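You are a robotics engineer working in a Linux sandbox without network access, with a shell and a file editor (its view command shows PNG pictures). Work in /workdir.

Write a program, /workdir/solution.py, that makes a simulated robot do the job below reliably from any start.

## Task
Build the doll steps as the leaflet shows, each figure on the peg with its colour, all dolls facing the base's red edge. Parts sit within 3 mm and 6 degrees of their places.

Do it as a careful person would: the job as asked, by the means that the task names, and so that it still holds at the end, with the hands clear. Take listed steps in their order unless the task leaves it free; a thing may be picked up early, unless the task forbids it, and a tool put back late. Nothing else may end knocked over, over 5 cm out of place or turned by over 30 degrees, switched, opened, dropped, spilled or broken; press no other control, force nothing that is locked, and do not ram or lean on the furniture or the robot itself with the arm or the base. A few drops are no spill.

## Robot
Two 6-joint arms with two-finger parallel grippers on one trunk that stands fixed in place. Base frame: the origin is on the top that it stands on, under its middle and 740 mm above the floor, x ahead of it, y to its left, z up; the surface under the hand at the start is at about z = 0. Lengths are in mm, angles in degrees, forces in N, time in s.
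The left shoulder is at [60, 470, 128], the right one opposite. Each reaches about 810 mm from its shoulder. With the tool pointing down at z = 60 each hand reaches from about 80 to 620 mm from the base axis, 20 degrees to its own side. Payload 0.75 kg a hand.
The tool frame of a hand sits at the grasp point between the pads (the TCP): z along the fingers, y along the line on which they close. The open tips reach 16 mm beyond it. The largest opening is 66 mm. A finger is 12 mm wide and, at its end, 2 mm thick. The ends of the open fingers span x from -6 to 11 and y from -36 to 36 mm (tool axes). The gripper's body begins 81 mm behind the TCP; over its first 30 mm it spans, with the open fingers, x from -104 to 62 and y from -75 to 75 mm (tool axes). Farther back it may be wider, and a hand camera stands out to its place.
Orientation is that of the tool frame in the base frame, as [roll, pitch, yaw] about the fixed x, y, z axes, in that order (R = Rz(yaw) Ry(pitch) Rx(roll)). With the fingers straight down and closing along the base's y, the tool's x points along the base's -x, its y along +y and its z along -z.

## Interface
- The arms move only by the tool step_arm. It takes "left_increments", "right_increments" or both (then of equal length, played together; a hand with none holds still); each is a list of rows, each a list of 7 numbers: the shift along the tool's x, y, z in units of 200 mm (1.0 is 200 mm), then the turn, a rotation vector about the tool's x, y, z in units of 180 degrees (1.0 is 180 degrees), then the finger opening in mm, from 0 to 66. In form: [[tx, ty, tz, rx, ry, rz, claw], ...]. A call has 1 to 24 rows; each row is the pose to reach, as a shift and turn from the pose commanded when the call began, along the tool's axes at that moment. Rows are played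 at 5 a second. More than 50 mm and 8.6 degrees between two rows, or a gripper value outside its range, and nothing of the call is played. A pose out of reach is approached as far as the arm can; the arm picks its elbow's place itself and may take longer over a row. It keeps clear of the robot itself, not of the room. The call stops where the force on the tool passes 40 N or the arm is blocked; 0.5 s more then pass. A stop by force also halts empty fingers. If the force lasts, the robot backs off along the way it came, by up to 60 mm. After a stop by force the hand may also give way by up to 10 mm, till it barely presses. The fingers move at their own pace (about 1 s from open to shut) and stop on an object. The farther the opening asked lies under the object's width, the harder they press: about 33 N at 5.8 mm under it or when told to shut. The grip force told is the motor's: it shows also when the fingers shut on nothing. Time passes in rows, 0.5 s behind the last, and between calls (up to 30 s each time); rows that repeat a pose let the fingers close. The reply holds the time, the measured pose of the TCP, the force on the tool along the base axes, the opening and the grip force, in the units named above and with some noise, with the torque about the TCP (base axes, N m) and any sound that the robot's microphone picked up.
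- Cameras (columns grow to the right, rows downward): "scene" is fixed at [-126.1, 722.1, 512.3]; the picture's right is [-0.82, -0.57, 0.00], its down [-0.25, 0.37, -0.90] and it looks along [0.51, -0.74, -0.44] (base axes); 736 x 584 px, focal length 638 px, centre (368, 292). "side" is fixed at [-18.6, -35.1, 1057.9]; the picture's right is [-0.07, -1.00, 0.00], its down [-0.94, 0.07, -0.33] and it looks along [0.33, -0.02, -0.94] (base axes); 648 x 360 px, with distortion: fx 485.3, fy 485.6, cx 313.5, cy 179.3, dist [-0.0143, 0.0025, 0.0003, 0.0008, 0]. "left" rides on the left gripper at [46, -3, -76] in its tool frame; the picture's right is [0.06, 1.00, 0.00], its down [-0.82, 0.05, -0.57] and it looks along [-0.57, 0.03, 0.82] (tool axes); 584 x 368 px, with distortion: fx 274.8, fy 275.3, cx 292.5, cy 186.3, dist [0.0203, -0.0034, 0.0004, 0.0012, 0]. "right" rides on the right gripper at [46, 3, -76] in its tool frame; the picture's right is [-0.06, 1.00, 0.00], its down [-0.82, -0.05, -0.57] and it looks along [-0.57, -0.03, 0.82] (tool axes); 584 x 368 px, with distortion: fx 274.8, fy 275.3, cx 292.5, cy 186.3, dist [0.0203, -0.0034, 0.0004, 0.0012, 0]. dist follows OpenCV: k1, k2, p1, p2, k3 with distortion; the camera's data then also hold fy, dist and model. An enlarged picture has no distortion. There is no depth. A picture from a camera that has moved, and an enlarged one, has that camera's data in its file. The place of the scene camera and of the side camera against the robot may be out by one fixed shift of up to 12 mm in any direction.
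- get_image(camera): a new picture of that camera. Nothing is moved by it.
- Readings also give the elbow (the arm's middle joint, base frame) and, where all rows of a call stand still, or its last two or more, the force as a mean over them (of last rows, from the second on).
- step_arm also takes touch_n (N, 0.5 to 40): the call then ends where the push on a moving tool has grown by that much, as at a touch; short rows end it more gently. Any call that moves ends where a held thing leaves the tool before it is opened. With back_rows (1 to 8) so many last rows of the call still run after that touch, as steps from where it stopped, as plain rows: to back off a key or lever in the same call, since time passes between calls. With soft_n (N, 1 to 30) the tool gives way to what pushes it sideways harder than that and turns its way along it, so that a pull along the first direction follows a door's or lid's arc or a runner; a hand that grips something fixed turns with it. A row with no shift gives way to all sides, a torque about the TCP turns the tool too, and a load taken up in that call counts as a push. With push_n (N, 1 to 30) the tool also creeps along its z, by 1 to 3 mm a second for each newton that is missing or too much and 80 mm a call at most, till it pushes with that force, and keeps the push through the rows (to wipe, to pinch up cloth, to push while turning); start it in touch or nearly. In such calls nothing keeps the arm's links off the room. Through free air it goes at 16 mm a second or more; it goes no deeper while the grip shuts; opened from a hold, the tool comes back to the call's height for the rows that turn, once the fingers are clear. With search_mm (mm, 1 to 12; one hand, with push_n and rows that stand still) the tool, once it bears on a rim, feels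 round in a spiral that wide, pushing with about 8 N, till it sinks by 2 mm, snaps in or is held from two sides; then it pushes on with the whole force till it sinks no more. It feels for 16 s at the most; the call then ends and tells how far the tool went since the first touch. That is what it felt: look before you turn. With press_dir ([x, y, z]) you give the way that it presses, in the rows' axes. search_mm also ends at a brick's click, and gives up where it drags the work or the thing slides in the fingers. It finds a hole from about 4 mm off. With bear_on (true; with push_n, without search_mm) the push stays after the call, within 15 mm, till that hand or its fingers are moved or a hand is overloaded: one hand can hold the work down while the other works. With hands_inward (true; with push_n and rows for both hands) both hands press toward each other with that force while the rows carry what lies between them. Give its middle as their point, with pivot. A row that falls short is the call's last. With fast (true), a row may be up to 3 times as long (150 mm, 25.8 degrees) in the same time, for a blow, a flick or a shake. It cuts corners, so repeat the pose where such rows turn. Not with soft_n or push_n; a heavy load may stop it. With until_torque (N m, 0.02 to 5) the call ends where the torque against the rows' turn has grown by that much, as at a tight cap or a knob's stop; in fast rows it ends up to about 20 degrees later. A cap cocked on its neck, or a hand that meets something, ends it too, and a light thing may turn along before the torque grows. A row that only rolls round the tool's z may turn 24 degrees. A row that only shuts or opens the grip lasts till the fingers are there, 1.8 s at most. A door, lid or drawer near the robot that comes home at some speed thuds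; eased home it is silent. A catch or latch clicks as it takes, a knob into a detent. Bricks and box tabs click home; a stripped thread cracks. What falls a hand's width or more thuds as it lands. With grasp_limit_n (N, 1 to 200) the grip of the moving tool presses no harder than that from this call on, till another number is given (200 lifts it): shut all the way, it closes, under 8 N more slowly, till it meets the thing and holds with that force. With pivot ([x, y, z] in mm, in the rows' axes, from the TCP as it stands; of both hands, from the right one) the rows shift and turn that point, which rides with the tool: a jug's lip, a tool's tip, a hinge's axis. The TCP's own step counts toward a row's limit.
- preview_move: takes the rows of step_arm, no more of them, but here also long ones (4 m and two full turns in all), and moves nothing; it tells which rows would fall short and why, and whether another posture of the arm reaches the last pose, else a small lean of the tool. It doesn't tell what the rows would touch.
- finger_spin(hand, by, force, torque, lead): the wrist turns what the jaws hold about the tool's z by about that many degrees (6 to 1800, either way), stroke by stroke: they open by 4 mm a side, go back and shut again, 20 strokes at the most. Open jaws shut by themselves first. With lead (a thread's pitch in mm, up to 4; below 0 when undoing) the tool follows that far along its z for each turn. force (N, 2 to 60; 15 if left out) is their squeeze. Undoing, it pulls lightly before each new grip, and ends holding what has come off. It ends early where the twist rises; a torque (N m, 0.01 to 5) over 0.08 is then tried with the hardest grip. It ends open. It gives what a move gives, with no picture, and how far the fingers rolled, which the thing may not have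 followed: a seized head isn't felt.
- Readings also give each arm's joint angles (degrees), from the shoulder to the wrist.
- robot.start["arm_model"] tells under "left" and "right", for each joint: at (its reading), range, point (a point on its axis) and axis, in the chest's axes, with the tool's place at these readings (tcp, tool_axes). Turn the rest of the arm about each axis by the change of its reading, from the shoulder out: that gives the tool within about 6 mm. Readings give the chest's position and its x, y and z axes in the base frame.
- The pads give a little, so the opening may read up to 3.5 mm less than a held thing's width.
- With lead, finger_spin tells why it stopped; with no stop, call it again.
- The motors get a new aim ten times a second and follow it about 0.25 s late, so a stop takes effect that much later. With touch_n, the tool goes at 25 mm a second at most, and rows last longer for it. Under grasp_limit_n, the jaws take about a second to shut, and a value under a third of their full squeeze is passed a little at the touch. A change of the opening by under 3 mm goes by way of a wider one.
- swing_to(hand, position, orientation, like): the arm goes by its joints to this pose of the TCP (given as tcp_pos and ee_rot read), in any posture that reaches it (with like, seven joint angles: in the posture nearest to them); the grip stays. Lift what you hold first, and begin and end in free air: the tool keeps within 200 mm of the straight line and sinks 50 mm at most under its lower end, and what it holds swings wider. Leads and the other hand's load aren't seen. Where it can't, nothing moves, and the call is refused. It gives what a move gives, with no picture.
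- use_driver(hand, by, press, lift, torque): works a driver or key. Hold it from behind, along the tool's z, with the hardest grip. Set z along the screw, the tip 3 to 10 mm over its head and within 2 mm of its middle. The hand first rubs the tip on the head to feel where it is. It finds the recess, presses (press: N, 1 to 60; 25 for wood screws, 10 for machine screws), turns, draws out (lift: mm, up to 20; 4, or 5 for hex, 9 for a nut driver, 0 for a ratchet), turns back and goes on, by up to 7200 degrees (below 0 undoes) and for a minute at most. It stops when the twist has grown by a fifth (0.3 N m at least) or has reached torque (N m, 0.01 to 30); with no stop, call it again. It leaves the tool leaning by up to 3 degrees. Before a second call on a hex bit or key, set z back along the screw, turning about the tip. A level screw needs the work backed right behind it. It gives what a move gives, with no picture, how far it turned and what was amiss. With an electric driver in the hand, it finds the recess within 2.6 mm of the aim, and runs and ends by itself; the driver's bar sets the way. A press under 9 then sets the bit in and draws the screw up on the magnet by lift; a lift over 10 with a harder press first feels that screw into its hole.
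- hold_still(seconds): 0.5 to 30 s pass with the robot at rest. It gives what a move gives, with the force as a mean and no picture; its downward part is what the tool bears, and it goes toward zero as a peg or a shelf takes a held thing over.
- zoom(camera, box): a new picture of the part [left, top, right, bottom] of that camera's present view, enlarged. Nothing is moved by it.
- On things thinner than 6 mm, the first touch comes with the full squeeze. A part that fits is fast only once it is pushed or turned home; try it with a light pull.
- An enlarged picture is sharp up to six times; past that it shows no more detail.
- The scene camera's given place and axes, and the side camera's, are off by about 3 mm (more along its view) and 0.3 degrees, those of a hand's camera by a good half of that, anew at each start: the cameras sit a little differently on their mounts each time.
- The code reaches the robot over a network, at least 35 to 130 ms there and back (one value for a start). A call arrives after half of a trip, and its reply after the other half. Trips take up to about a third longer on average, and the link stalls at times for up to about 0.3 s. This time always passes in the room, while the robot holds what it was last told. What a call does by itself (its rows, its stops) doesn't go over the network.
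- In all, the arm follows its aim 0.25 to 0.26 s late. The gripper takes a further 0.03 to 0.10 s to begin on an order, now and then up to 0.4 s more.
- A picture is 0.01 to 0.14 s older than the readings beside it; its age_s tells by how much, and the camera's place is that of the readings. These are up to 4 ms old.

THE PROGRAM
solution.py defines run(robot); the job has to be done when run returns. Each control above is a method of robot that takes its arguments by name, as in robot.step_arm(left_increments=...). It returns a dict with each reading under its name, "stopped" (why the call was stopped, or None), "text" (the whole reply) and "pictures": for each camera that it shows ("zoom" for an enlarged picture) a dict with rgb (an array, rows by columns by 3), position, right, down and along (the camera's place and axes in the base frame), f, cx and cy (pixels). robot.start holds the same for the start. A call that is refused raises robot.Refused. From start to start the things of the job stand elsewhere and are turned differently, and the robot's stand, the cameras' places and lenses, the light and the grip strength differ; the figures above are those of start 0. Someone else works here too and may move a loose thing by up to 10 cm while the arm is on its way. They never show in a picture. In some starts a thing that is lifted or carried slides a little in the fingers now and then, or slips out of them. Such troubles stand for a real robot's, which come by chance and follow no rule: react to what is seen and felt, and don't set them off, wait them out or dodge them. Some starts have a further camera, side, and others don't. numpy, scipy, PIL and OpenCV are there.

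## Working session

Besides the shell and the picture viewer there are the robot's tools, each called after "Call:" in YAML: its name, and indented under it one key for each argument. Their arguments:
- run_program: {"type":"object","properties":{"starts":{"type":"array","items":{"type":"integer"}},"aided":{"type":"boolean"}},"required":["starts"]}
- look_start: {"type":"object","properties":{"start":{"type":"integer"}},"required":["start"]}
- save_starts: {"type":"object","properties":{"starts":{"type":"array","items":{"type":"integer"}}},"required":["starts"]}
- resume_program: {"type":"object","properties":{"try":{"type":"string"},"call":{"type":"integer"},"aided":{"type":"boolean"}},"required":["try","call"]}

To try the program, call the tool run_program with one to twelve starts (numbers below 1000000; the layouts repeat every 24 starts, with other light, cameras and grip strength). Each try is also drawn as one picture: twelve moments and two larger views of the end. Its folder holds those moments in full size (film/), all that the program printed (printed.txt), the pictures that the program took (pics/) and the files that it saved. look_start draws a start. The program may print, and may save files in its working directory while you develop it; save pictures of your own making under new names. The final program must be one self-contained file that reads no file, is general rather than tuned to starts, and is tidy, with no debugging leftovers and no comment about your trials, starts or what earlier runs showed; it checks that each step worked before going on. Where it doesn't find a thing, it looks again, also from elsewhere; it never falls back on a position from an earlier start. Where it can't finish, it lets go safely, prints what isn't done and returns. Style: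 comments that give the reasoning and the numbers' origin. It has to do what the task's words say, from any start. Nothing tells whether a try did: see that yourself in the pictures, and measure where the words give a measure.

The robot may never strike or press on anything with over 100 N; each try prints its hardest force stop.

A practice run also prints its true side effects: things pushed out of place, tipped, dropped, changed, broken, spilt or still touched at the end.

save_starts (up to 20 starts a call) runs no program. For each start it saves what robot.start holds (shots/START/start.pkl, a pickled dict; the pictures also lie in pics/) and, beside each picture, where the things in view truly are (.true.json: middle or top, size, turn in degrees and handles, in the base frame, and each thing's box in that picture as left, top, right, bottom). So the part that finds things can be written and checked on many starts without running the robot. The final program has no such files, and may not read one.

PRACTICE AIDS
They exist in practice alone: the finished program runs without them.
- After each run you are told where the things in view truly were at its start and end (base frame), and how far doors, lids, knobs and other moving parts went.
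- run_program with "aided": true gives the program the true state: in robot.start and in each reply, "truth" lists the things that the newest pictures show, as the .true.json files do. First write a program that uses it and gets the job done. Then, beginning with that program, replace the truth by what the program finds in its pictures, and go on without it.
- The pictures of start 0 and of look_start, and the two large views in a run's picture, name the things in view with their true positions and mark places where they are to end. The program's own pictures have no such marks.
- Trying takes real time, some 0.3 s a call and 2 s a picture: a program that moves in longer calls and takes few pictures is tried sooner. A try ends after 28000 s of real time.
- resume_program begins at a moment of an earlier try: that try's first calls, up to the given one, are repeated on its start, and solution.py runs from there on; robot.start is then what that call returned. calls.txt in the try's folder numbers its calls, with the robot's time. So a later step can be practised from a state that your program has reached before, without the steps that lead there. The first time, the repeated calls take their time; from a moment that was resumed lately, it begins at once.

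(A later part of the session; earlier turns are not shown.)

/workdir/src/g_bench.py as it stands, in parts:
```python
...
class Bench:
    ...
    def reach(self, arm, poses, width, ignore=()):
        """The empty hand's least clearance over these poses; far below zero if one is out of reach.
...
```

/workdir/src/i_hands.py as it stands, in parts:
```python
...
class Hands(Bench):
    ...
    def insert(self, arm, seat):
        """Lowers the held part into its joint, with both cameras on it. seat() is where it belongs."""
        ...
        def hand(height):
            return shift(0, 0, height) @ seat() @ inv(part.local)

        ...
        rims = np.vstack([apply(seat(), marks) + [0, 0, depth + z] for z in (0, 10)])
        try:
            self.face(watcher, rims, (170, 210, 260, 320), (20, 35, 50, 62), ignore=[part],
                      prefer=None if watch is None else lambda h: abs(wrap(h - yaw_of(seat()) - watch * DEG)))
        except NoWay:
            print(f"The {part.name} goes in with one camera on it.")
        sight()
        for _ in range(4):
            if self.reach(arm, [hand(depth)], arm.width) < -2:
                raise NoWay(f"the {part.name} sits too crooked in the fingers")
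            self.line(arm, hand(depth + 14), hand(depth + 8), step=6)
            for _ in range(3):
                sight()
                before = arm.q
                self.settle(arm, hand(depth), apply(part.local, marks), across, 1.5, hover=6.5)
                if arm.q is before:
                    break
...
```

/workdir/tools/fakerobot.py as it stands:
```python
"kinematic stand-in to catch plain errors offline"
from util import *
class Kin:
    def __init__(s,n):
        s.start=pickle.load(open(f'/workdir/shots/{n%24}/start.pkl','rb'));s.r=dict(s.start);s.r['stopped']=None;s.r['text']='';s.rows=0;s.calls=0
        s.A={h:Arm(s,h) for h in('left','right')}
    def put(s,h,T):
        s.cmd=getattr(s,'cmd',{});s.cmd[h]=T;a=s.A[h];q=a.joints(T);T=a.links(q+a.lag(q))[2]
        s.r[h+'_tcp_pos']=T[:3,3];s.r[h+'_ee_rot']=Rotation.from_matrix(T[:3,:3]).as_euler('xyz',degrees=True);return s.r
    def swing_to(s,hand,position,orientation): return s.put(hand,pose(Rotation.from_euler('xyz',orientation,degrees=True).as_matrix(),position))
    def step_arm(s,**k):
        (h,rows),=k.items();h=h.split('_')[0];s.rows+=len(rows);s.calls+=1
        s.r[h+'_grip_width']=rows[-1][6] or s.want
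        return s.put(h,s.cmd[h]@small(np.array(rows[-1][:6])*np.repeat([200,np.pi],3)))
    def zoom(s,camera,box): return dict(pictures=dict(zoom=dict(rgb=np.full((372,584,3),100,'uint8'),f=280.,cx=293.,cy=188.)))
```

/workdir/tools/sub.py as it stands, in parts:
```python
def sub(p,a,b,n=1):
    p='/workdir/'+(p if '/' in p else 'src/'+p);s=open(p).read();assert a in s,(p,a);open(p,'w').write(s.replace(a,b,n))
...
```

```bash
cd /workdir; cat src/c_arm.py src/f_eyes.py; cat tools/dry3.py
```

```text
from b_shape import *

# --------------------------------------------------------------------------------------
# The arms. Link lengths and joint ranges are those of robot.start["arm_model"]; the
# ranges are drawn in by a few degrees, so that the soft joints never lean on a stop.
# --------------------------------------------------------------------------------------
UPPER, BEND, FORE, HAND = np.hypot(300, 59.55), np.arctan2(59.55, 300), 300.0, 199.7
LOWEST = np.array([-170, -100, 22, -170, 12, -170]) * DEG
HIGHEST = np.array([170, 67, 165, 170, 123, 170]) * DEG
OPEN = 66.0
# What may be wrong between the readings and the camera: six joint zeros, the camera's
# seat, the joints' give under their load (per N m), and the seat of the whole arm.
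ARM_SPREAD = np.r_[np.full(6, 3 * DEG), spread(0.4, 0.2), np.array([0, 0.3, 0.5, 1, 1, 1]) * DEG,
                   spread(1.5, 0.2)]
# How far each joint comes to rest from its aim, by friction and sag, and how much more per N m of
# its load: after it has turned toward lower angles, and after it has turned toward higher ones.
LAG = np.array([[[0.11, 0.35, 0.3, 0.16, 0.21, 0.14], [0, 0.205, 0.17, 0.6, 0.3, 0]],
                [[-0.16, -0.15, 0, -0.1, -0.14, -0.19], [0, 0.055, 0, 0.6, 0.3, 0]]]) * DEG
# The hand as balls (x, y, z, radius) in the tool frame; a finger's y counts from its pad.
FINGER = np.array([(x, r, z, r) for z, r, xs in (
    (14.5, 1.5, (-2, 3, 8)), (8, 2.7, (-3.5, 3, 9.5)), (-1, 4.5, (-4.5, 3, 10.5)), (-13, 6.7, (-6, 12)),
    (-27, 9.5, (-8.5, 14.5)), (-45, 12.5, (-12, 18)), (-65, 12.5, (-9, 15))) for x in xs])
PALM = np.array([(x, y, -91, 17) for x in (-9, 19) for y in (-61, -37, -12, 12, 37, 61)]
                + [(50, 0, -86, 17)] + [(x, 0, -124, 29) for x in (-40, -65, -91)]
                + [(0, 0, z, 42) for z in (-135, -170, -205)], float)
# T is the tool's pose in the part's frame; width is what the shut fingers should read, and they
# come down opened to opening. A round part is first thought of as turned by spin about its axis.
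Grasp = namedtuple("Grasp", "cost T width opening spin", defaults=[0.0])


class Trouble(Exception):
    """A step did not go as planned; the caller looks again and tries anew."""


def read_pose(reply, name):
    turn = Rotation.from_euler("xyz", reply[name + "_ee_rot"], degrees=True)
    return pose(turn.as_matrix(), reply[name + "_tcp_pos"])


def hand_balls(width):
    finger = FINGER + [0, width / 2, 0, 0]
    return np.vstack([finger, finger * [1, -1, 1, 1], PALM])


class Arm:
    """One arm. q holds the joints as read and aim the joints as last commanded.

    hand is the tool frame as a Body: where the readings put it once the arm's errors are
    allowed for, corrected by rest, what the latest picture showed beyond that.
    """

    def __init__(self, robot, name):
        self.robot, self.name = robot, name
        self.shoulder = np.array([60, 470.0 if name == "left" else -470.0, 128])
        self.errors, self.rest = np.zeros(len(ARM_SPREAD)), np.eye(4)
        self.way, self.urge = np.zeros(6, int), np.zeros(6)
        self.hand, self.grip = Body(name, None, np.eye(4)), OPEN
        self.held, self.held_width = None, 0.0
        self.take(robot.start)
        self.aim = self.q

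    @property
    def grasp(self):
        """How the hand really holds its part, as last measured."""
        return Grasp(0, inv(self.held.local), self.held_width, self.held_width + 12)

    def take(self, reply):
        self.reading = read_pose(reply, self.name)
        self.q = self.joints(self.reading)
        self.width = reply[self.name + "_grip_width"]
        self.force = np.array(reply[self.name + "_contact_force"])
        self.hand.local = self.tool(self.q)
        return reply

    def links(self, q):
        """The frames of the upper arm at the shoulder, the forearm at the elbow, and the tool."""
        waist = rot_z(q[0])
        upper = pose(waist @ rot_y(q[1] + BEND), self.shoulder)
        fore = pose(waist @ rot_y(q[1] + q[2]), self.shoulder + UPPER * upper[:3, 2])
        R = fore[:3, :3] @ rot_z(q[3]) @ rot_y(q[4]) @ rot_z(q[5])
        return upper, fore, pose(R, fore[:3, 3] + FORE * fore[:3, 2] + HAND * R[:, 2])

    def joints(self, T):
        """The joints that read as this pose, elbow up; out of reach, the arm is stretched."""
        w = T[:3, 3] - HAND * T[:3, 2] - self.shoulder
        bend = np.arccos(np.clip((w @ w - UPPER ** 2 - FORE ** 2) / (2 * UPPER * FORE), -1, 1))
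        lean = np.arctan2(np.hypot(w[0], w[1]), w[2]) - np.arctan2(FORE * np.sin(bend), UPPER + FORE * np.cos(bend))
        waist = np.arctan2(w[1], w[0])
        M = (rot_z(waist) @ rot_y(lean + bend)).T @ T[:3, :3]
        return np.array([waist, lean - BEND, bend + BEND, np.arctan2(M[1, 2], M[0, 2]),
                         np.arccos(np.clip(M[2, 2], -1, 1)), np.arctan2(M[2, 1], -M[2, 0])])

    def load(self, q):
        """The weight's torque on each joint in N m, for links of 0.8, 0.7 and 0.9 kg."""
        upper, fore, tool = self.links(q)
        elbow, wrist = fore[:3, 3], tool[:3, 3] - HAND * tool[:3, 2]
        hand = 0.9 * (tool[:3, :3] @ [-8, 0, 75.0])
        at_elbow = hand + 1.25 * (wrist - elbow)
        at_shoulder = at_elbow + 2.0 * (elbow - self.shoulder)
        pitch = fore[:3, :3] @ rot_z(q[3])[:, 1]
        pairs = ((upper[:, 1], at_shoulder), (fore[:, 1], at_elbow), (fore[:, 2], hand), (pitch, hand),
                 (tool[:, 2], hand))
        return 9.81e-3 * np.array([0] + [axis[1] * m[0] - axis[0] * m[1] for axis, m in pairs])

    def lag(self, q, way=0):
        """Reading less aim, for joints that last turned down (-1), up (1) or are left alone (0)."""
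        down, up = LAG[:, 0] + LAG[:, 1] * self.load(q)
        return (down + up) / 2 + way * (up - down) / 2

    def seat(self, errors):
        return shift(*self.shoulder) @ small(errors[18:24]) @ shift(*-self.shoulder)

    def true(self, q, errors):
        """Where the fingers are at these readings, if the arm has these errors."""
        return self.seat(errors) @ self.links(q + errors[:6] + errors[12:18] * self.load(q))[2]

    def tool(self, q):
        return self.true(q, self.errors) @ self.rest

    def solve(self, T, spare=0.0):
        """The readings that put the fingers at T; None unless each joint has spare degrees left."""
        e = self.errors
        real = self.joints(inv(self.seat(e)) @ T @ inv(self.rest))
        q = real - e[:6]
        if np.any(q < LOWEST - 0.1) or np.any(q > HIGHEST + 0.1) or real[2] < BEND + 5 * DEG:
            return None
        for _ in range(2):
            q = real - e[:6] - e[12:18] * self.load(q)
        return q if np.all((q > LOWEST + spare * DEG) & (q < HIGHEST - spare * DEG)) else None

    def balls(self, q, width):
        """Balls (x, y, z, radius) round the hand, the forearm and the upper arm."""
        upper, fore, _ = self.links(q + self.errors[:6])
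        hand = hand_balls(width)
        along = np.array([[0, 0, z] for z in (50, 100, 150, 200, 250, 300)])
        links = np.vstack([apply(fore, along - [0, 0, 50]), apply(upper, along[2:])])
        return np.vstack([np.c_[apply(self.tool(q), hand[:, :3]), hand[:, 3]], np.c_[links, np.full(10, 37)]])

    def play(self, aims, grip=None):
        """Sends joint aims as rows of poses, each relative to the command before the call."""
        self.grip = self.grip if grip is None else float(np.clip(grip, 0, OPEN))
        steps = []
        for a, b in zip([self.aim, *aims], aims):
            # A row may move 50 mm and turn 8.6 degrees.
            mm, degrees = gap(self.links(a)[2], self.links(b)[2])
            steps += list(np.linspace(a, b, int(max(mm / 46, degrees / 8)) + 2)[1:])
        for first in range(0, len(steps), 24):
            origin, part = inv(self.links(self.aim)[2]), steps[first:first + 24]
            rows = [[*(six(origin @ self.links(q)[2]) / np.repeat([200, np.pi], 3)).tolist(), self.grip]
                    for q in part]
            try:
                reply = self.take(self.robot.step_arm(**{self.name + "_increments": rows}))
            except self.robot.Refused as refusal:
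                raise Trouble(f"a move of the {self.name} arm was refused: {refusal}") from None
            self.aim = part[-1]
            TRACE("play", self, part, reply)
            if reply["stopped"] or np.max(abs(self.q - self.aim - self.lag(self.q))) > 3 * DEG:
                self.sync()
                raise Trouble(f"the {self.name} arm {reply['stopped'] or 'fell short of its aim'}")

    def sync(self):
        """After a stop the robot's command is unknown; a swing to where the arm is sets it anew."""
        self.aim = self.q - self.lag(self.q)
        T = self.links(self.aim)[2]
        try:
            self.take(self.robot.swing_to(
                hand=self.name, position=T[:3, 3].tolist(),
                orientation=Rotation.from_matrix(T[:3, :3]).as_euler("xyz", degrees=True).tolist()))
        except self.robot.Refused as refusal:
            print(f"The {self.name} arm goes on from its readings: {refusal}")

    def follow(self, path, grip=None):
        """Takes the joints through these readings, aiming past each by its lag."""
        aims, self.way, self.urge = [], np.zeros(6, int), np.zeros(6)
        for last, q in zip([self.q, *path], path):
            self.way = np.where(abs(q - last) > 0.01 * DEG, np.sign(q - last), self.way).astype(int)
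            aims.append(q - self.lag(q, self.way))
        self.play(aims, grip)

    def nudge(self, goal, slack):
        """One small correction toward these readings.

        A joint within its slack is aimed at the middle of its friction, so that it sticks.
        One that has not followed the last aim is urged harder.
        """
        off = goal - self.q
        way = (np.sign(off) * (abs(off) > slack)).astype(int)
        self.urge = np.clip(self.urge + 0.6 * off, -DEG, DEG) * (way == self.way) * abs(way)
        self.way = way
        self.play([np.where(way, goal, self.q) - self.lag(goal, way) + self.urge])
from e_parts import *
from c_arm import *

WHOLE = (0, 0, 584, 368)
# Corners of a finger and of its carriage, 1 mm too large; y counts from the pad.
FINGER_HULLS = ([(11, -0.8, 17), (-5, -0.8, 17), (-15, -0.8, -55), (22, -0.8, -66), (11, 3.5, 17), (31, 22, -48)],
                [(31.5, 6, -47.5), (31.5, 36, -47.5), (22, 6, -66), (22, 50, -66)])
# Three stretches of a fingertip's outline as the hand's camera sees it: its back, its end and its pad.
FINGERTIP = np.vstack([np.linspace(a, b, 10) for a, b in (
    ((8.7, 2.4, 14.7), (12.8, 7.9, -2.7)), ((7.4, 0, 16), (-0.6, 0, 16)), ((-1.7, 0, 14.6), (-6.2, 0, -11.2)))])


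def camera_pose(picture):
    u, _, v = np.linalg.svd(np.array([picture["right"], picture["down"], picture["along"]]).T)
    return pose(u @ v, picture["position"])


class Eyes:
    """The two hand cameras, and what their pictures have told about the arms' errors.

    The readings are up to 6 degrees off, but mostly by fixed amounts per joint. A Kalman
    filter learns these, with the tray's place, from every picture that shows the tray.
    """

    def __init__(self, robot, arms, tray):
        self.robot, self.arms, self.tray = robot, arms, tray
        self.mount = {a: inv(a.reading) @ camera_pose(robot.start["pictures"][a.name]) for a in arms}
        self.gain = {a: np.ones(3, np.float32) for a in arms}
        self.state = np.zeros(51)
        self.doubt = np.diag(np.r_[ARM_SPREAD, ARM_SPREAD, 30, 30, 4 * DEG] ** 2)

    def seat_camera(self, arm, views):
        """Finds the camera's true place on the hand, up to 3 mm from the given one, by the open fingertips.

        The fingers are what stays dark in all views.
        """
        outline = FINGERTIP + [0, arm.width / 2, 0]
        outline = np.vstack([outline, outline * [1, -1, 1]])

        def pixels(offset):
            return views[0].project(apply(inv(shift(*offset) @ self.mount[arm]), outline))

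        light = np.max([view.rgb for view in views], (0, 3)).clip(0, 150).astype(np.uint8)
        (left, top), (right, bottom) = np.rint([pixels(np.zeros(3)).min(0) - 25, pixels(np.zeros(3)).max(0) + 25]).astype(int)
        lit = light > cv2.threshold(light[top:bottom, left:right], 0, 255, cv2.THRESH_OTSU)[0]
        distance = gaussian_filter(distance_transform_edt(lit) - distance_transform_edt(~lit), 1)
        found = least_squares(lambda offset: map_coordinates(distance, pixels(offset).T[::-1], order=1), np.zeros(3),
                              loss="soft_l1", bounds=(-5, 5))
        TRACE("camera", arm.name, found.x, float(np.median(abs(found.fun))))
        # With a dark thing behind a finger in every view the outline doesn't fit; then the given place stays.
        if np.median(abs(found.fun)) < 1:
            self.mount[arm] = shift(*found.x) @ self.mount[arm]
            for view in views:
                view.mount = self.mount[arm]

    def snap(self, arm, around=None):
        """A picture of the whole view or of the part round some points; zoom undoes the lens."""
        box = np.array(WHOLE, float)
        if around is not None:
            X = apply(inv(arm.hand.T @ self.mount[arm]), around)
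            pixels = np.clip(278 * X[:, :2] / np.maximum(X[:, 2:], 1) + box[2:] / 2, 0, box[2:])
            # Pictures are sharp up to six times; more than four adds little but lag to the fit.
            half = box[2:] / 2 * np.clip(max(np.ptp(pixels, axis=0) / box[2:]), 0.25, 1)
            middle = np.clip((pixels.min(0) + pixels.max(0)) / 2, half, box[2:] - half)
            box = np.clip(np.r_[middle - half, middle + half], 0, np.tile(box[2:], 2))
        return self.view(arm, self.robot.zoom(camera=arm.name, box=box.tolist())["pictures"]["zoom"], arm.width)

    def view(self, arm, picture, width, mind_other=True):
        view = View(picture, arm.hand, small(arm.errors[6:12]) @ self.mount[arm])
        view.arm, view.q = arm, arm.q
        view.brighten(self.gain[arm])
        # The hand's own fingers and their carriages, and the other arm, hide things.
        for k, corners in product((-1, 1), FINGER_HULLS):
            view.hide(apply(inv(view.mount), [(x, k * (width / 2 + y), z) for x, y, z in corners]))
        other = self.arms[arm is self.arms[0]]
        balls = other.balls(other.q, other.width)
        mask = view.free.astype(np.uint8)
        for X, radius in zip(apply(inv(view.camera), balls[:, :3]), balls[:, 3] + 3):
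            if mind_other and X[2] > radius and np.linalg.norm(X[:2]) < 1.5 * X[2] + 2 * radius:
                cv2.circle(mask, np.rint(view.project(X)).astype(int).tolist(),
                           int(view.f * radius * np.linalg.norm(X) / X[2] ** 2), 0, -1)
        view.free = mask > 0
        return view

    def predict(self, view, state):
        """For that state, the hand's pose that puts the camera right against the tray."""
        errors = state[:24] if view.arm is self.arms[0] else state[24:48]
        camera = view.arm.true(view.q, errors) @ small(errors[6:12]) @ self.mount[view.arm]
        moved = flat(*(state[48:50] - self.state[48:50]), 0, state[50] - self.state[50])
        return self.tray.T @ inv(moved) @ inv(self.tray.T) @ camera @ inv(view.mount)

    def prior(self, view):
        """The hand's expected pose, how it depends on the state, and its covariance."""
        tool = self.predict(view, self.state)
        J = np.zeros((6, 51))
        first = 24 * self.arms.index(view.arm)
        for i in [*range(first, first + 24), 48, 49, 50]:
            J[:, i] = six(inv(tool) @ self.predict(view, self.state + 1e-5 * np.eye(51)[i])) / 1e-5
        # What the model leaves unexplained is about 1 mm and a quarter degree.
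        doubt = J @ self.doubt @ J.T
        return tool, J, doubt + np.diag(spread(1.0, 0.25) ** 2 + 0.01 * np.diag(doubt))

    def learn(self, view, covariance):
        """Takes the fitted pose of the view's hand, with its covariance, into the filter."""
        tool, J, doubt = self.prior(view)
        gain = self.doubt @ J.T @ np.linalg.inv(doubt)
        step = gain @ six(inv(tool) @ view.hand.T)
        self.doubt = self.doubt + gain @ (covariance - doubt) @ gain.T
        self.state = self.state + step
        self.arms[0].errors, self.arms[1].errors = self.state[:24], self.state[24:48]
        before, self.tray.local = self.tray.T, self.tray.T @ flat(step[48], step[49], 0, step[50])
        view.hand.local = self.tray.T @ inv(before) @ view.hand.T

    def locate(self, views, free, tracked, scene, wide=True, learn=True):
        """fit() with the hands free as well. Poses that the pictures don't bear out stay as they were."""
        hands = {v.hand: v for v in views}
        roots = {hand: np.linalg.cholesky(self.prior(v)[2]) for hand, v in hands.items()}
        before = {b: b.local for b in [*hands, *free]}
        result = fit(views, {**roots, **free}, tracked, scene, wide)
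        for body, local in before.items():
            parts = [b for b in tracked if b.rides_on(body) or body in hands]
            if sum(result.seen[b] * (result.support[b] - 0.35) for b in parts) < 3:
                body.local = local
        if learn and len(hands) == 1 and result.found > 0.5 and result.shows(self.tray, 0.4, 30):
            self.learn(views[0], result.covariance[:6, :6])
        for arm in self.arms:
            if arm.hand in hands:
                arm.rest = inv(arm.true(arm.q, arm.errors)) @ arm.hand.T
            else:
                arm.hand.local = arm.tool(arm.q)
        return result
"fallen large parts on the kinematic stand-in: dry3.py kind seed0 seed1"
from dry2 import *
kind=sys.argv[1]
for seed in range(int(sys.argv[2]),int(sys.argv[3])):
    LOG.clear();rb=Rb(5);j=Dry(rb);j.n=5;rng=np.random.default_rng(seed)
    for a in j.arms: a.sync()
    j.overview=lambda *a:[];j.take_stock();j.base.put(j.site(),j.tray);j.base.seated=True
    for f in j.figures.values():
        if j.in_the_way(f.middle[None])[0]: j.things.remove(f)
    part={'side':j.sides[seed%2],'tread':j.treads[seed%3],'flip':j.treads[seed%3],'arch':j.arch}[kind]
    for p in j.places:
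        if p is part: break
        p.put(j.seat(p),j.places[p][0]);p.seated=True
    j.things.remove(part);G=j.ground();a,b=part.middle[:2],apply(j.seat(part),part.shape.centre)[:2]
    for _ in range(3000):
        Rm=rot_z(rng.uniform(0,6.3))@{'side':rot_y(rng.choice([-1,1])*np.pi/2),'tread':np.eye(3),'flip':rot_x(np.pi),'arch':rot_x(np.pi/2)}[kind]
        xy=a+rng.uniform()*(b-a)+rng.normal(0,35,2);T=pose(Rm,G.rest(part.shape,Rm[None],xy[None])[0]);P=apply(T,part.shape.balls[:,:3])
        if j.room_for(np.c_[P,0*P[:,0]]).min()>-.6 and np.mean(P[:,2]-G.under(P[:,:2])<20)>.6: break
    part.put(T,j.tray);j.things.append(part);t=time.time();m=part.middle
    j.park(j.left);j.park(j.right);ok=j.persist(part,j.assemble);o=[]
    for a in LOG:
        if a[0]=='take': o.append('take'+a[2][0]+str(a[3][:3].round()))
        if a[0]=='meeting': o.append('M'+a[2][0]+str(a[3][:3].round())+('none' if a[4] is None else ''))
        if a[0] in('TROUBLE','noway'): o.append('!'+str(a[-1]))
    print(seed,part.name,m.round(),'%.0f'%(yaw_of(T)/DEG),ok,'%.0fs'%(time.time()-t),' '.join(o),flush=True)
```

```bash
cd /workdir; cat > /tmp/e.py <<'E'
import sys; sys.path.insert(0,'tools')
from sub import *
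sub('i_hands.py','self.reach(arm, [hand(depth)], arm.width) < -2','self.reach(arm, [hand(depth)], arm.width, [part]) < -2')
E
cat tools/sub.py; python3 /tmp/e.py; cd tools; (timeout 500 python3 dry3.py side 0 6 > /tmp/d_side.txt 2>&1 &) ; timeout 500 python3 dry3.py arch 0 6; sleep 5; cat /tmp/d_side.txt
```

```text
def sub(p,a,b,n=1):
    p='/workdir/'+(p if '/' in p else 'src/'+p);s=open(p).read();assert a in s,(p,a);open(p,'w').write(s.replace(a,b,n))
def cut(p,a,b,new):
    "replace from the text a up to (not including) the text b"
    p='/workdir/'+(p if '/' in p else 'src/'+p);s=open(p).read();i=s.index(a);j=s.index(b,i) if b else len(s);open(p,'w').write(s[:i]+new+s[j:])
0 arch [432. 128.  24.] -31 True 3s takel[-102.   12.   57.] Ml[64.  0. 82.] Mr[ 0.  0. 94.]
1 arch [411. 291.  24.] -175 True 4s takel[102.  12.  57.] Ml[-64.   0.  82.] Mr[ 0.  0. 94.]
2 arch [478. 259.  33.] -97 True 3s takel[ 0. 12. 94.] Ml[-64. -12.  82.] Mr[ 0.  0. 94.]
3 arch [406. 152.  24.] 156 True 3s takel[-102.   12.   57.] Ml[64.  0. 82.] Mr[ 0.  0. 94.]
4 arch [426. 200.  31.] -164 True 4s takel[64. 12. 82.] Ml[-64.   0.  82.] Mr[ 0.  0. 94.]
5 arch [425. 213.  31.] -69 True 3s takel[ 0. 12. 94.] Ml[-64. -12.  82.] Mr[ 0.  0. 94.]
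0 first side [330. -64.  42.] -31 True 2s taker[ 12. -40.  18.] Mr[ 0. 15. 55.]
1 second side [404. -57.  42.] 73 True 3s taker[-12. -40.  18.] Mr[ 0. 55. 40.] Ml[ 0. 15. 55.]
2 first side [311. -54.  42.] 153 True 2s taker[-12. -40.  18.] Mr[ 0. 15. 55.]
3 second side [431.  -8.  42.] 113 True 3s takel[ 12. -40.  18.] Ml[ 0. 15. 55.]
4 first side [245.  -7.  42.] -20 True 2s taker[-12. -40.  18.] Mr[ 0. 15. 55.]
5 second side [435. -53.  42.] 144 True 3s takel[ 12. -40.  18.] Ml[ 0. 15. 55.]
```

```bash
cd /workdir; cat tools/dev.py; cat tools/dry2.py; cat tools/build.py
```

```text
"development hooks: trace log and annotated pictures"
from util import *
import builtins
T0=time.time();N=[0];W=[None];KEEP=[]
def fmt(a):
    if isinstance(a,np.ndarray): return np.array2string(a,precision=2,suppress_small=True,max_line_width=200)
    if isinstance(a,float): return '%.2f'%a
    return str(a)
def trace(tag,*a):
    if tag=='job': W[0]=a[0];return
    if tag=='play':
        with open('plays.pkl','ab') as f: pickle.dump((a[0].name,np.array(a[1]),a[0].q,a[0].force,a[0].way,a[0].held is not None),f)
        if np.max(abs(a[0].q-a[0].aim))<2.5*DEG and 'short' not in a[2]['text']: return
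        tag,a='SHORT',[a[0].name,(a[0].q-a[0].aim)/DEG,a[0].q/DEG,a[2]['text'][:420].replace('\n',' | ')]
    if tag=='fit':
        views,r=a;N[0]+=1;os.makedirs('fits',exist_ok=True)
        ims=[overlay(v,list(r.seen),1,3,[b for b in W[0].things if b not in r.seen]) for v in views]
        cv2.imwrite('fits/%04d.jpg'%N[0],np.vstack(ims),[1,90])
        with open('keep.pkl','ab') as f: pickle.dump((N[0],[(v.arm.name,cv2.imencode('.png',np.clip(v.rgb/v.gain,0,255).round().astype('uint8'))[1],v.gain,v.f,v.c,v.camera,cv2.imencode('.png',v.free.astype('uint8'))[1],v.hand.T,v.arm.width) for v in views],{b.name:b.T for b in W[0].things},[x.held.name for x in W[0].arms if x.held]),f)
        a=['#%d'%N[0],''.join(v.arm.name[0] for v in views),'%.2f'%r.found]+['%s:%d/%.2f'%(b.name.replace(' ','_'),r.seen[b],r.support[b]) for b in r.seen if r.seen[b]>5]
    with open('trace.txt','a') as f: f.write('%4d %s %s\n'%(time.time()-T0,tag,' '.join(fmt(x) for x in a)))
"whole job on a kinematic stand-in with perfect sight: dry2.py starts..."
import os;os.environ["OMP_NUM_THREADS"]="1"
from util import *
from fakerobot import Kin
import c_arm,l_job,j_search,i_hands,g_bench,k_plan
from l_job import *
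c_arm.LAG[:]=0
LOG=[]
for m in(l_job,j_search,i_hands,g_bench,k_plan): m.TRACE=lambda *a:LOG.append(a)
class Rb(Kin):
    class Refused(Exception): pass
    def hold_still(s,seconds): return s.r
class R:
    found=1
    def shows(s,*a): return True
class Dry(Job):
    def take_stock(s):
        n=s.n;tray,B=true_bodies(n);s.tray.local=tray.T;s.things=[s.tray];rng=np.random.default_rng(n)
        S=sorted([B['side1'],B['side2']],key=lambda b:-b.T[1,3]);B['first side'],B['second side']=S;B['pot']=B['toy water pot'];G=Ground([s.room,s.tray])
        for p in [s.base,*s.racked,*s.figures.values()]:
            b=B[p.name];p.put(b.T,s.tray);t=getattr(b,'truth',None)
            if t and t['tilt']:
                Rm=rot_z(rng.uniform(0,6.3))@rot_x(t['tilt']*DEG);p.put(pose(Rm,G.rest(p.shape,Rm[None],np.array([t['centre'][:2]]))[0]),s.tray)
            s.things.append(p)
        s.things.append(Body('leaflet',leaflet_shape(),shift(-200,212,0)@pose(rot_x(-33*DEG)),s.tray));s.overview(False)
    def measure(s,*a): return R()
    def read_face(s,arm,d): d.yaw_doubt=1.5*DEG*(d.kind=='doll')
    def find(s,parts,*a): s.things+=parts
    def pick(s,a,p,g): s.robot.want=g.width;Job.pick(s,a,p,g)
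if __name__=='__main__':
  for n in map(int,sys.argv[1:]):
    LOG.clear();rb=Rb(n);t=time.time();j=Dry(rb);j.n=n;j.build()
    for a in j.arms: j.park(a)
    o=[]
    for a in LOG:
        if a[0]=='take': o.append(a[1][:3]+('L' if a[2]=='left' else '')+'%.1f'%a[4])
        if a[0]=='aside': o.append('>(%d,%d%s)'%(*a[2][:2],'' if a[4]>.9 else ' lying'))
        if a[0]=='detour': o.append('~%d'%a[2])
        if a[0]=='stroke': o.append('B%s%d/%d'%(a[1][0],a[2],a[3]))
        if a[0] in('TROUBLE','noway'): o.append('!'+str(a[-1]))
    print(n,'%.0fs'%(time.time()-t),'rows',rb.rows,'missing',[p.name for p in j.places if not p.seated],' '.join(o).replace(' >','>'),flush=True)
"build.py [dev]: joins src/*.py into solution.py"
import sys,glob,re,ast
dev='dev' in sys.argv
DOC=open('/workdir/src/_doc.txt').read()
out=[]
for f in sorted(glob.glob('/workdir/src/[a-z]_*.py')):
    s=open(f).read()
    s=re.sub(r'^from [a-z]_\w+ import \*\n','',s,flags=re.M)
    if not dev:
        drop=set()
        for n in ast.walk(ast.parse(s)):
            if isinstance(n,ast.Expr) and 'TRACE' in (getattr(n.value,'id',None),getattr(getattr(n.value,'func',None),'id',None)):
                drop|=set(range(n.lineno-1,n.end_lineno))
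        s=''.join(l for i,l in enumerate(s.splitlines(True)) if i not in drop and not l.startswith('import sys; TRACE'))
    out.append(s.strip('\n')+'\n')
s='\n\n'.join(out)
if dev: s="import sys\nsys.path[:0]=['/workdir/tools','/workdir/src']\nimport dev\n"+s
else:
    s=DOC+s
    assert 'TRACE' not in s
compile(s,'solution.py','exec')
open('/workdir/solution.py','w').write(s)
print(len(s.splitlines()),'lines; long:',sum(len(l)>120 for l in s.splitlines()))
```

```bash
cd /workdir/tools; (timeout 500 python3 dry3.py tread 0 6 > /tmp/d_side.txt 2>&1 &) ; timeout 500 python3 dry3.py flip 0 6; sleep 5; cat /tmp/d_side.txt; (timeout 500 python3 dry2.py 5 0 4 8 > /tmp/d1.txt 2>&1 &) ; timeout 500 python3 dry2.py 18 16 10 23; sleep 10; cat /tmp/d1.txt
```

```text
0 green tread [313. 284.  35.] 0 True 3s takel[65.  0. -3.] Ml[ 0.  0. 11.]
1 yellow tread [194. 282.  18.] 0 True 3s takel[65.  0. -3.] Ml[ 0.  0. 11.]
2 red tread [344. 257.  27.] 0 True 5s takel[-65.   0.  -3.] Ml[65.  0. -3.] Mr[ 0.  0. 11.]
Trying again, as no hand reaches the green tread.
Trying again, as no hand reaches the green tread.
3 green tread [289.   5.  38.] 0 False 3s !no hand reaches the green tread !no hand reaches the green tread
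4 yellow tread [242. 301.  27.] 0 True 3s takel[-65.   0.  -3.] Ml[ 0.  0. 11.]
5 red tread [341. 206.  27.] 0 True 4s takel[-65.   0.  -3.] Ml[65.  0. -3.] Mr[ 0.  0. 11.]
0 green tread [313. 284.  43.] -22 True 1s takel[25.  0. 21.]
1 yellow tread [194. 282.  26.] -175 True 1s takel[25.  0. 13.]
2 red tread [344. 257.  27.] -97 True 1s takel[ 0.  0. 19.]
3 green tread [289.   5.  46.] 31 True 1s takel[ 0.  0. 19.]
4 yellow tread [206. 147.  26.] 48 True 2s takel[-25.   0.  22.]
5 red tread [341. 206.  35.] -69 True 1s takel[25.  0. 11.]
18 35s rows 2816 missing [] pur0.0>(385,-415) blu0.0>(385,-520) pot0.0>(430,-340) Br34/34 fir0.0 ~22 sec0.0 ~11 greL0.5 ~22 ~22 yelL0.0 redL0.0 arcL0.0 bla0.0 pot0.0 red0.2 ora0.0 ~22 gre0.5 ~22 pur0.0 ~22 ~22 whi0.0 pin0.0 blu0.0 ~22 yel3.4>(250,-164 lying) yel2.0>(235,-190) yel0.0 ~22
16 42s rows 2954 missing [] pur0.0>(385,-520) ora1.5>(385,-400) whi1.2>(130,-85) Br17/17 fir0.0 ~22 sec0.0 greL0.5 ~22 ~22 yelL0.0 redL0.0 arcL0.0 bla0.0 gre1.9>(310,-235) pot2.6>(275,-161 lying) pot1.5 ~22>(475,-415) pot0.0 red0.0 ora0.0 ~11 gre0.0 ~22 ~11 pur0.0 ~22 ~22 whi0.0 pin0.0>(385,-415) pin0.0 blu0.0 ~22 yel0.0 ~11 ~22
Trying again, as no hand reaches the orange doll.
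Trying again, as no hand reaches the orange doll.
10 32s rows 2661 missing [] blu0.0>(235,-190) pur0.2>(385,-520) gre0.0>(130,-145) whi1.7 ~22>(445,-460) ~22 red0.5>(250,-280) !no hand reaches the orange doll !no hand reaches the orange doll Br13/13 fir0.0 ~22 sec0.0 ~22 ~22 ora0.0>(325,-460) greL0.5 ~22 yelL0.0 redL0.0 arcL0.0 bla0.0 pot0.0 red0.0 ~22 ora0.0 gre0.0 pur0.0 ~22 whi0.0 ~22 pin0.0 blu0.0 ~11 yel0.0 ~22
23 33s rows 2695 missing [] ora0.0>(385,-520) whi4.4>(283,-197 lying) red0.0>(355,-370) pur2.2>(310,-295) Br35/35 fir0.0 ~22 sec0.0 greL0.5 ~22 yelL0.0 redL0.0 arcL0.0 bla0.0 pot0.0 red0.0 ora0.0 gre0.0 pur0.0 ~22 whi2.0>(340,-295) whi0.0 ~22 pin0.2 ~22 blu0.0 ~22 yel0.0 ~22
Trying again, as no hand reaches the yellow doll.
Trying again, as no hand reaches the yellow doll.
Trying again, as no hand reaches the yellow doll.
Trying again, as no hand reaches the yellow doll.
5 24s rows 2316 missing ['yellow doll'] pur1.5>(265,-220) Bl42/42 fir0.0 ~22 sec0.0 greL0.5 ~22 yelL0.0 redL0.0 arcL0.0 bla0.0 pot0.0 red0.2 ~22 ora0.0 ~22 gre0.0 pur0.0 ~22 whi0.0 pin0.0 blu0.5 !no hand reaches the yellow doll !no hand reaches the yellow doll !no hand reaches the yellow doll !no hand reaches the yellow doll ~22
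Trying again, as no hand reaches the red doll.
Trying again, as no hand reaches the red doll.
Trying again, as no hand reaches the red doll.
Trying again, as no hand reaches the red doll.
0 37s rows 2770 missing ['red doll'] yel0.0>(385,-520) ora2.0>(355,-325) Br16/16 fir0.0 ~22 sec0.0 greL0.5 ~22 ~22 yelL0.0 redL0.0 arcL0.0 bla0.0 pot2.7>(307,-194 lying) pot-0.5>(280,-205) pot0.0 ~22 !no hand reaches the red doll !no hand reaches the red doll ora0.0 gre0.0>(370,-355) gre0.0 ~22 pur0.0 ~22 whi0.0 pin0.0 blu0.0 ~22 yel0.0 ~11 !no hand reaches the red doll !no hand reaches the red doll
4 41s rows 2930 missing [] yel0.0 ~22>(235,-190) ~22 whi0.9>(412,-425 lying) ~22 blu2.5 ~22>(385,-520) ~22 ora0.9 ~22>(339,-260 lying) ~22 red0.8>(130,-175) Br16/16 fir0.0 sec0.0 greL0.5 ~22 yelL0.0 redL0.0 arcL0.0 bla0.8>(325,-175) bla0.8 ~22 pot0.0 ~22 ~11 red1.1 ~22 ora-0.5>(310,-250) ora0.0 gre0.0 ~22 pur0.2 whi1.2>(340,-295) whi0.0 pin0.0 blu0.0 ~22 yel0.0 ~22
8 38s rows 2805 missing [] gre1.9>(408,-538 lying) ora0.2>(250,-205) yel2.0>(385,-430) pur0.0>(475,-475) ~22 Br16/16 fir0.0 ~22 sec0.0 greL0.5 ~22 yelL0.0 redL0.0 arcL0.0 bla0.0 pot0.0 red0.0 ~22 ora0.0 gre0.0>(385,-520) gre0.0 pur0.0 ~22 whi0.0 pin0.2 blu0.5>(235,-190) blu0.0 ~22 yel0.0 ~22
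```

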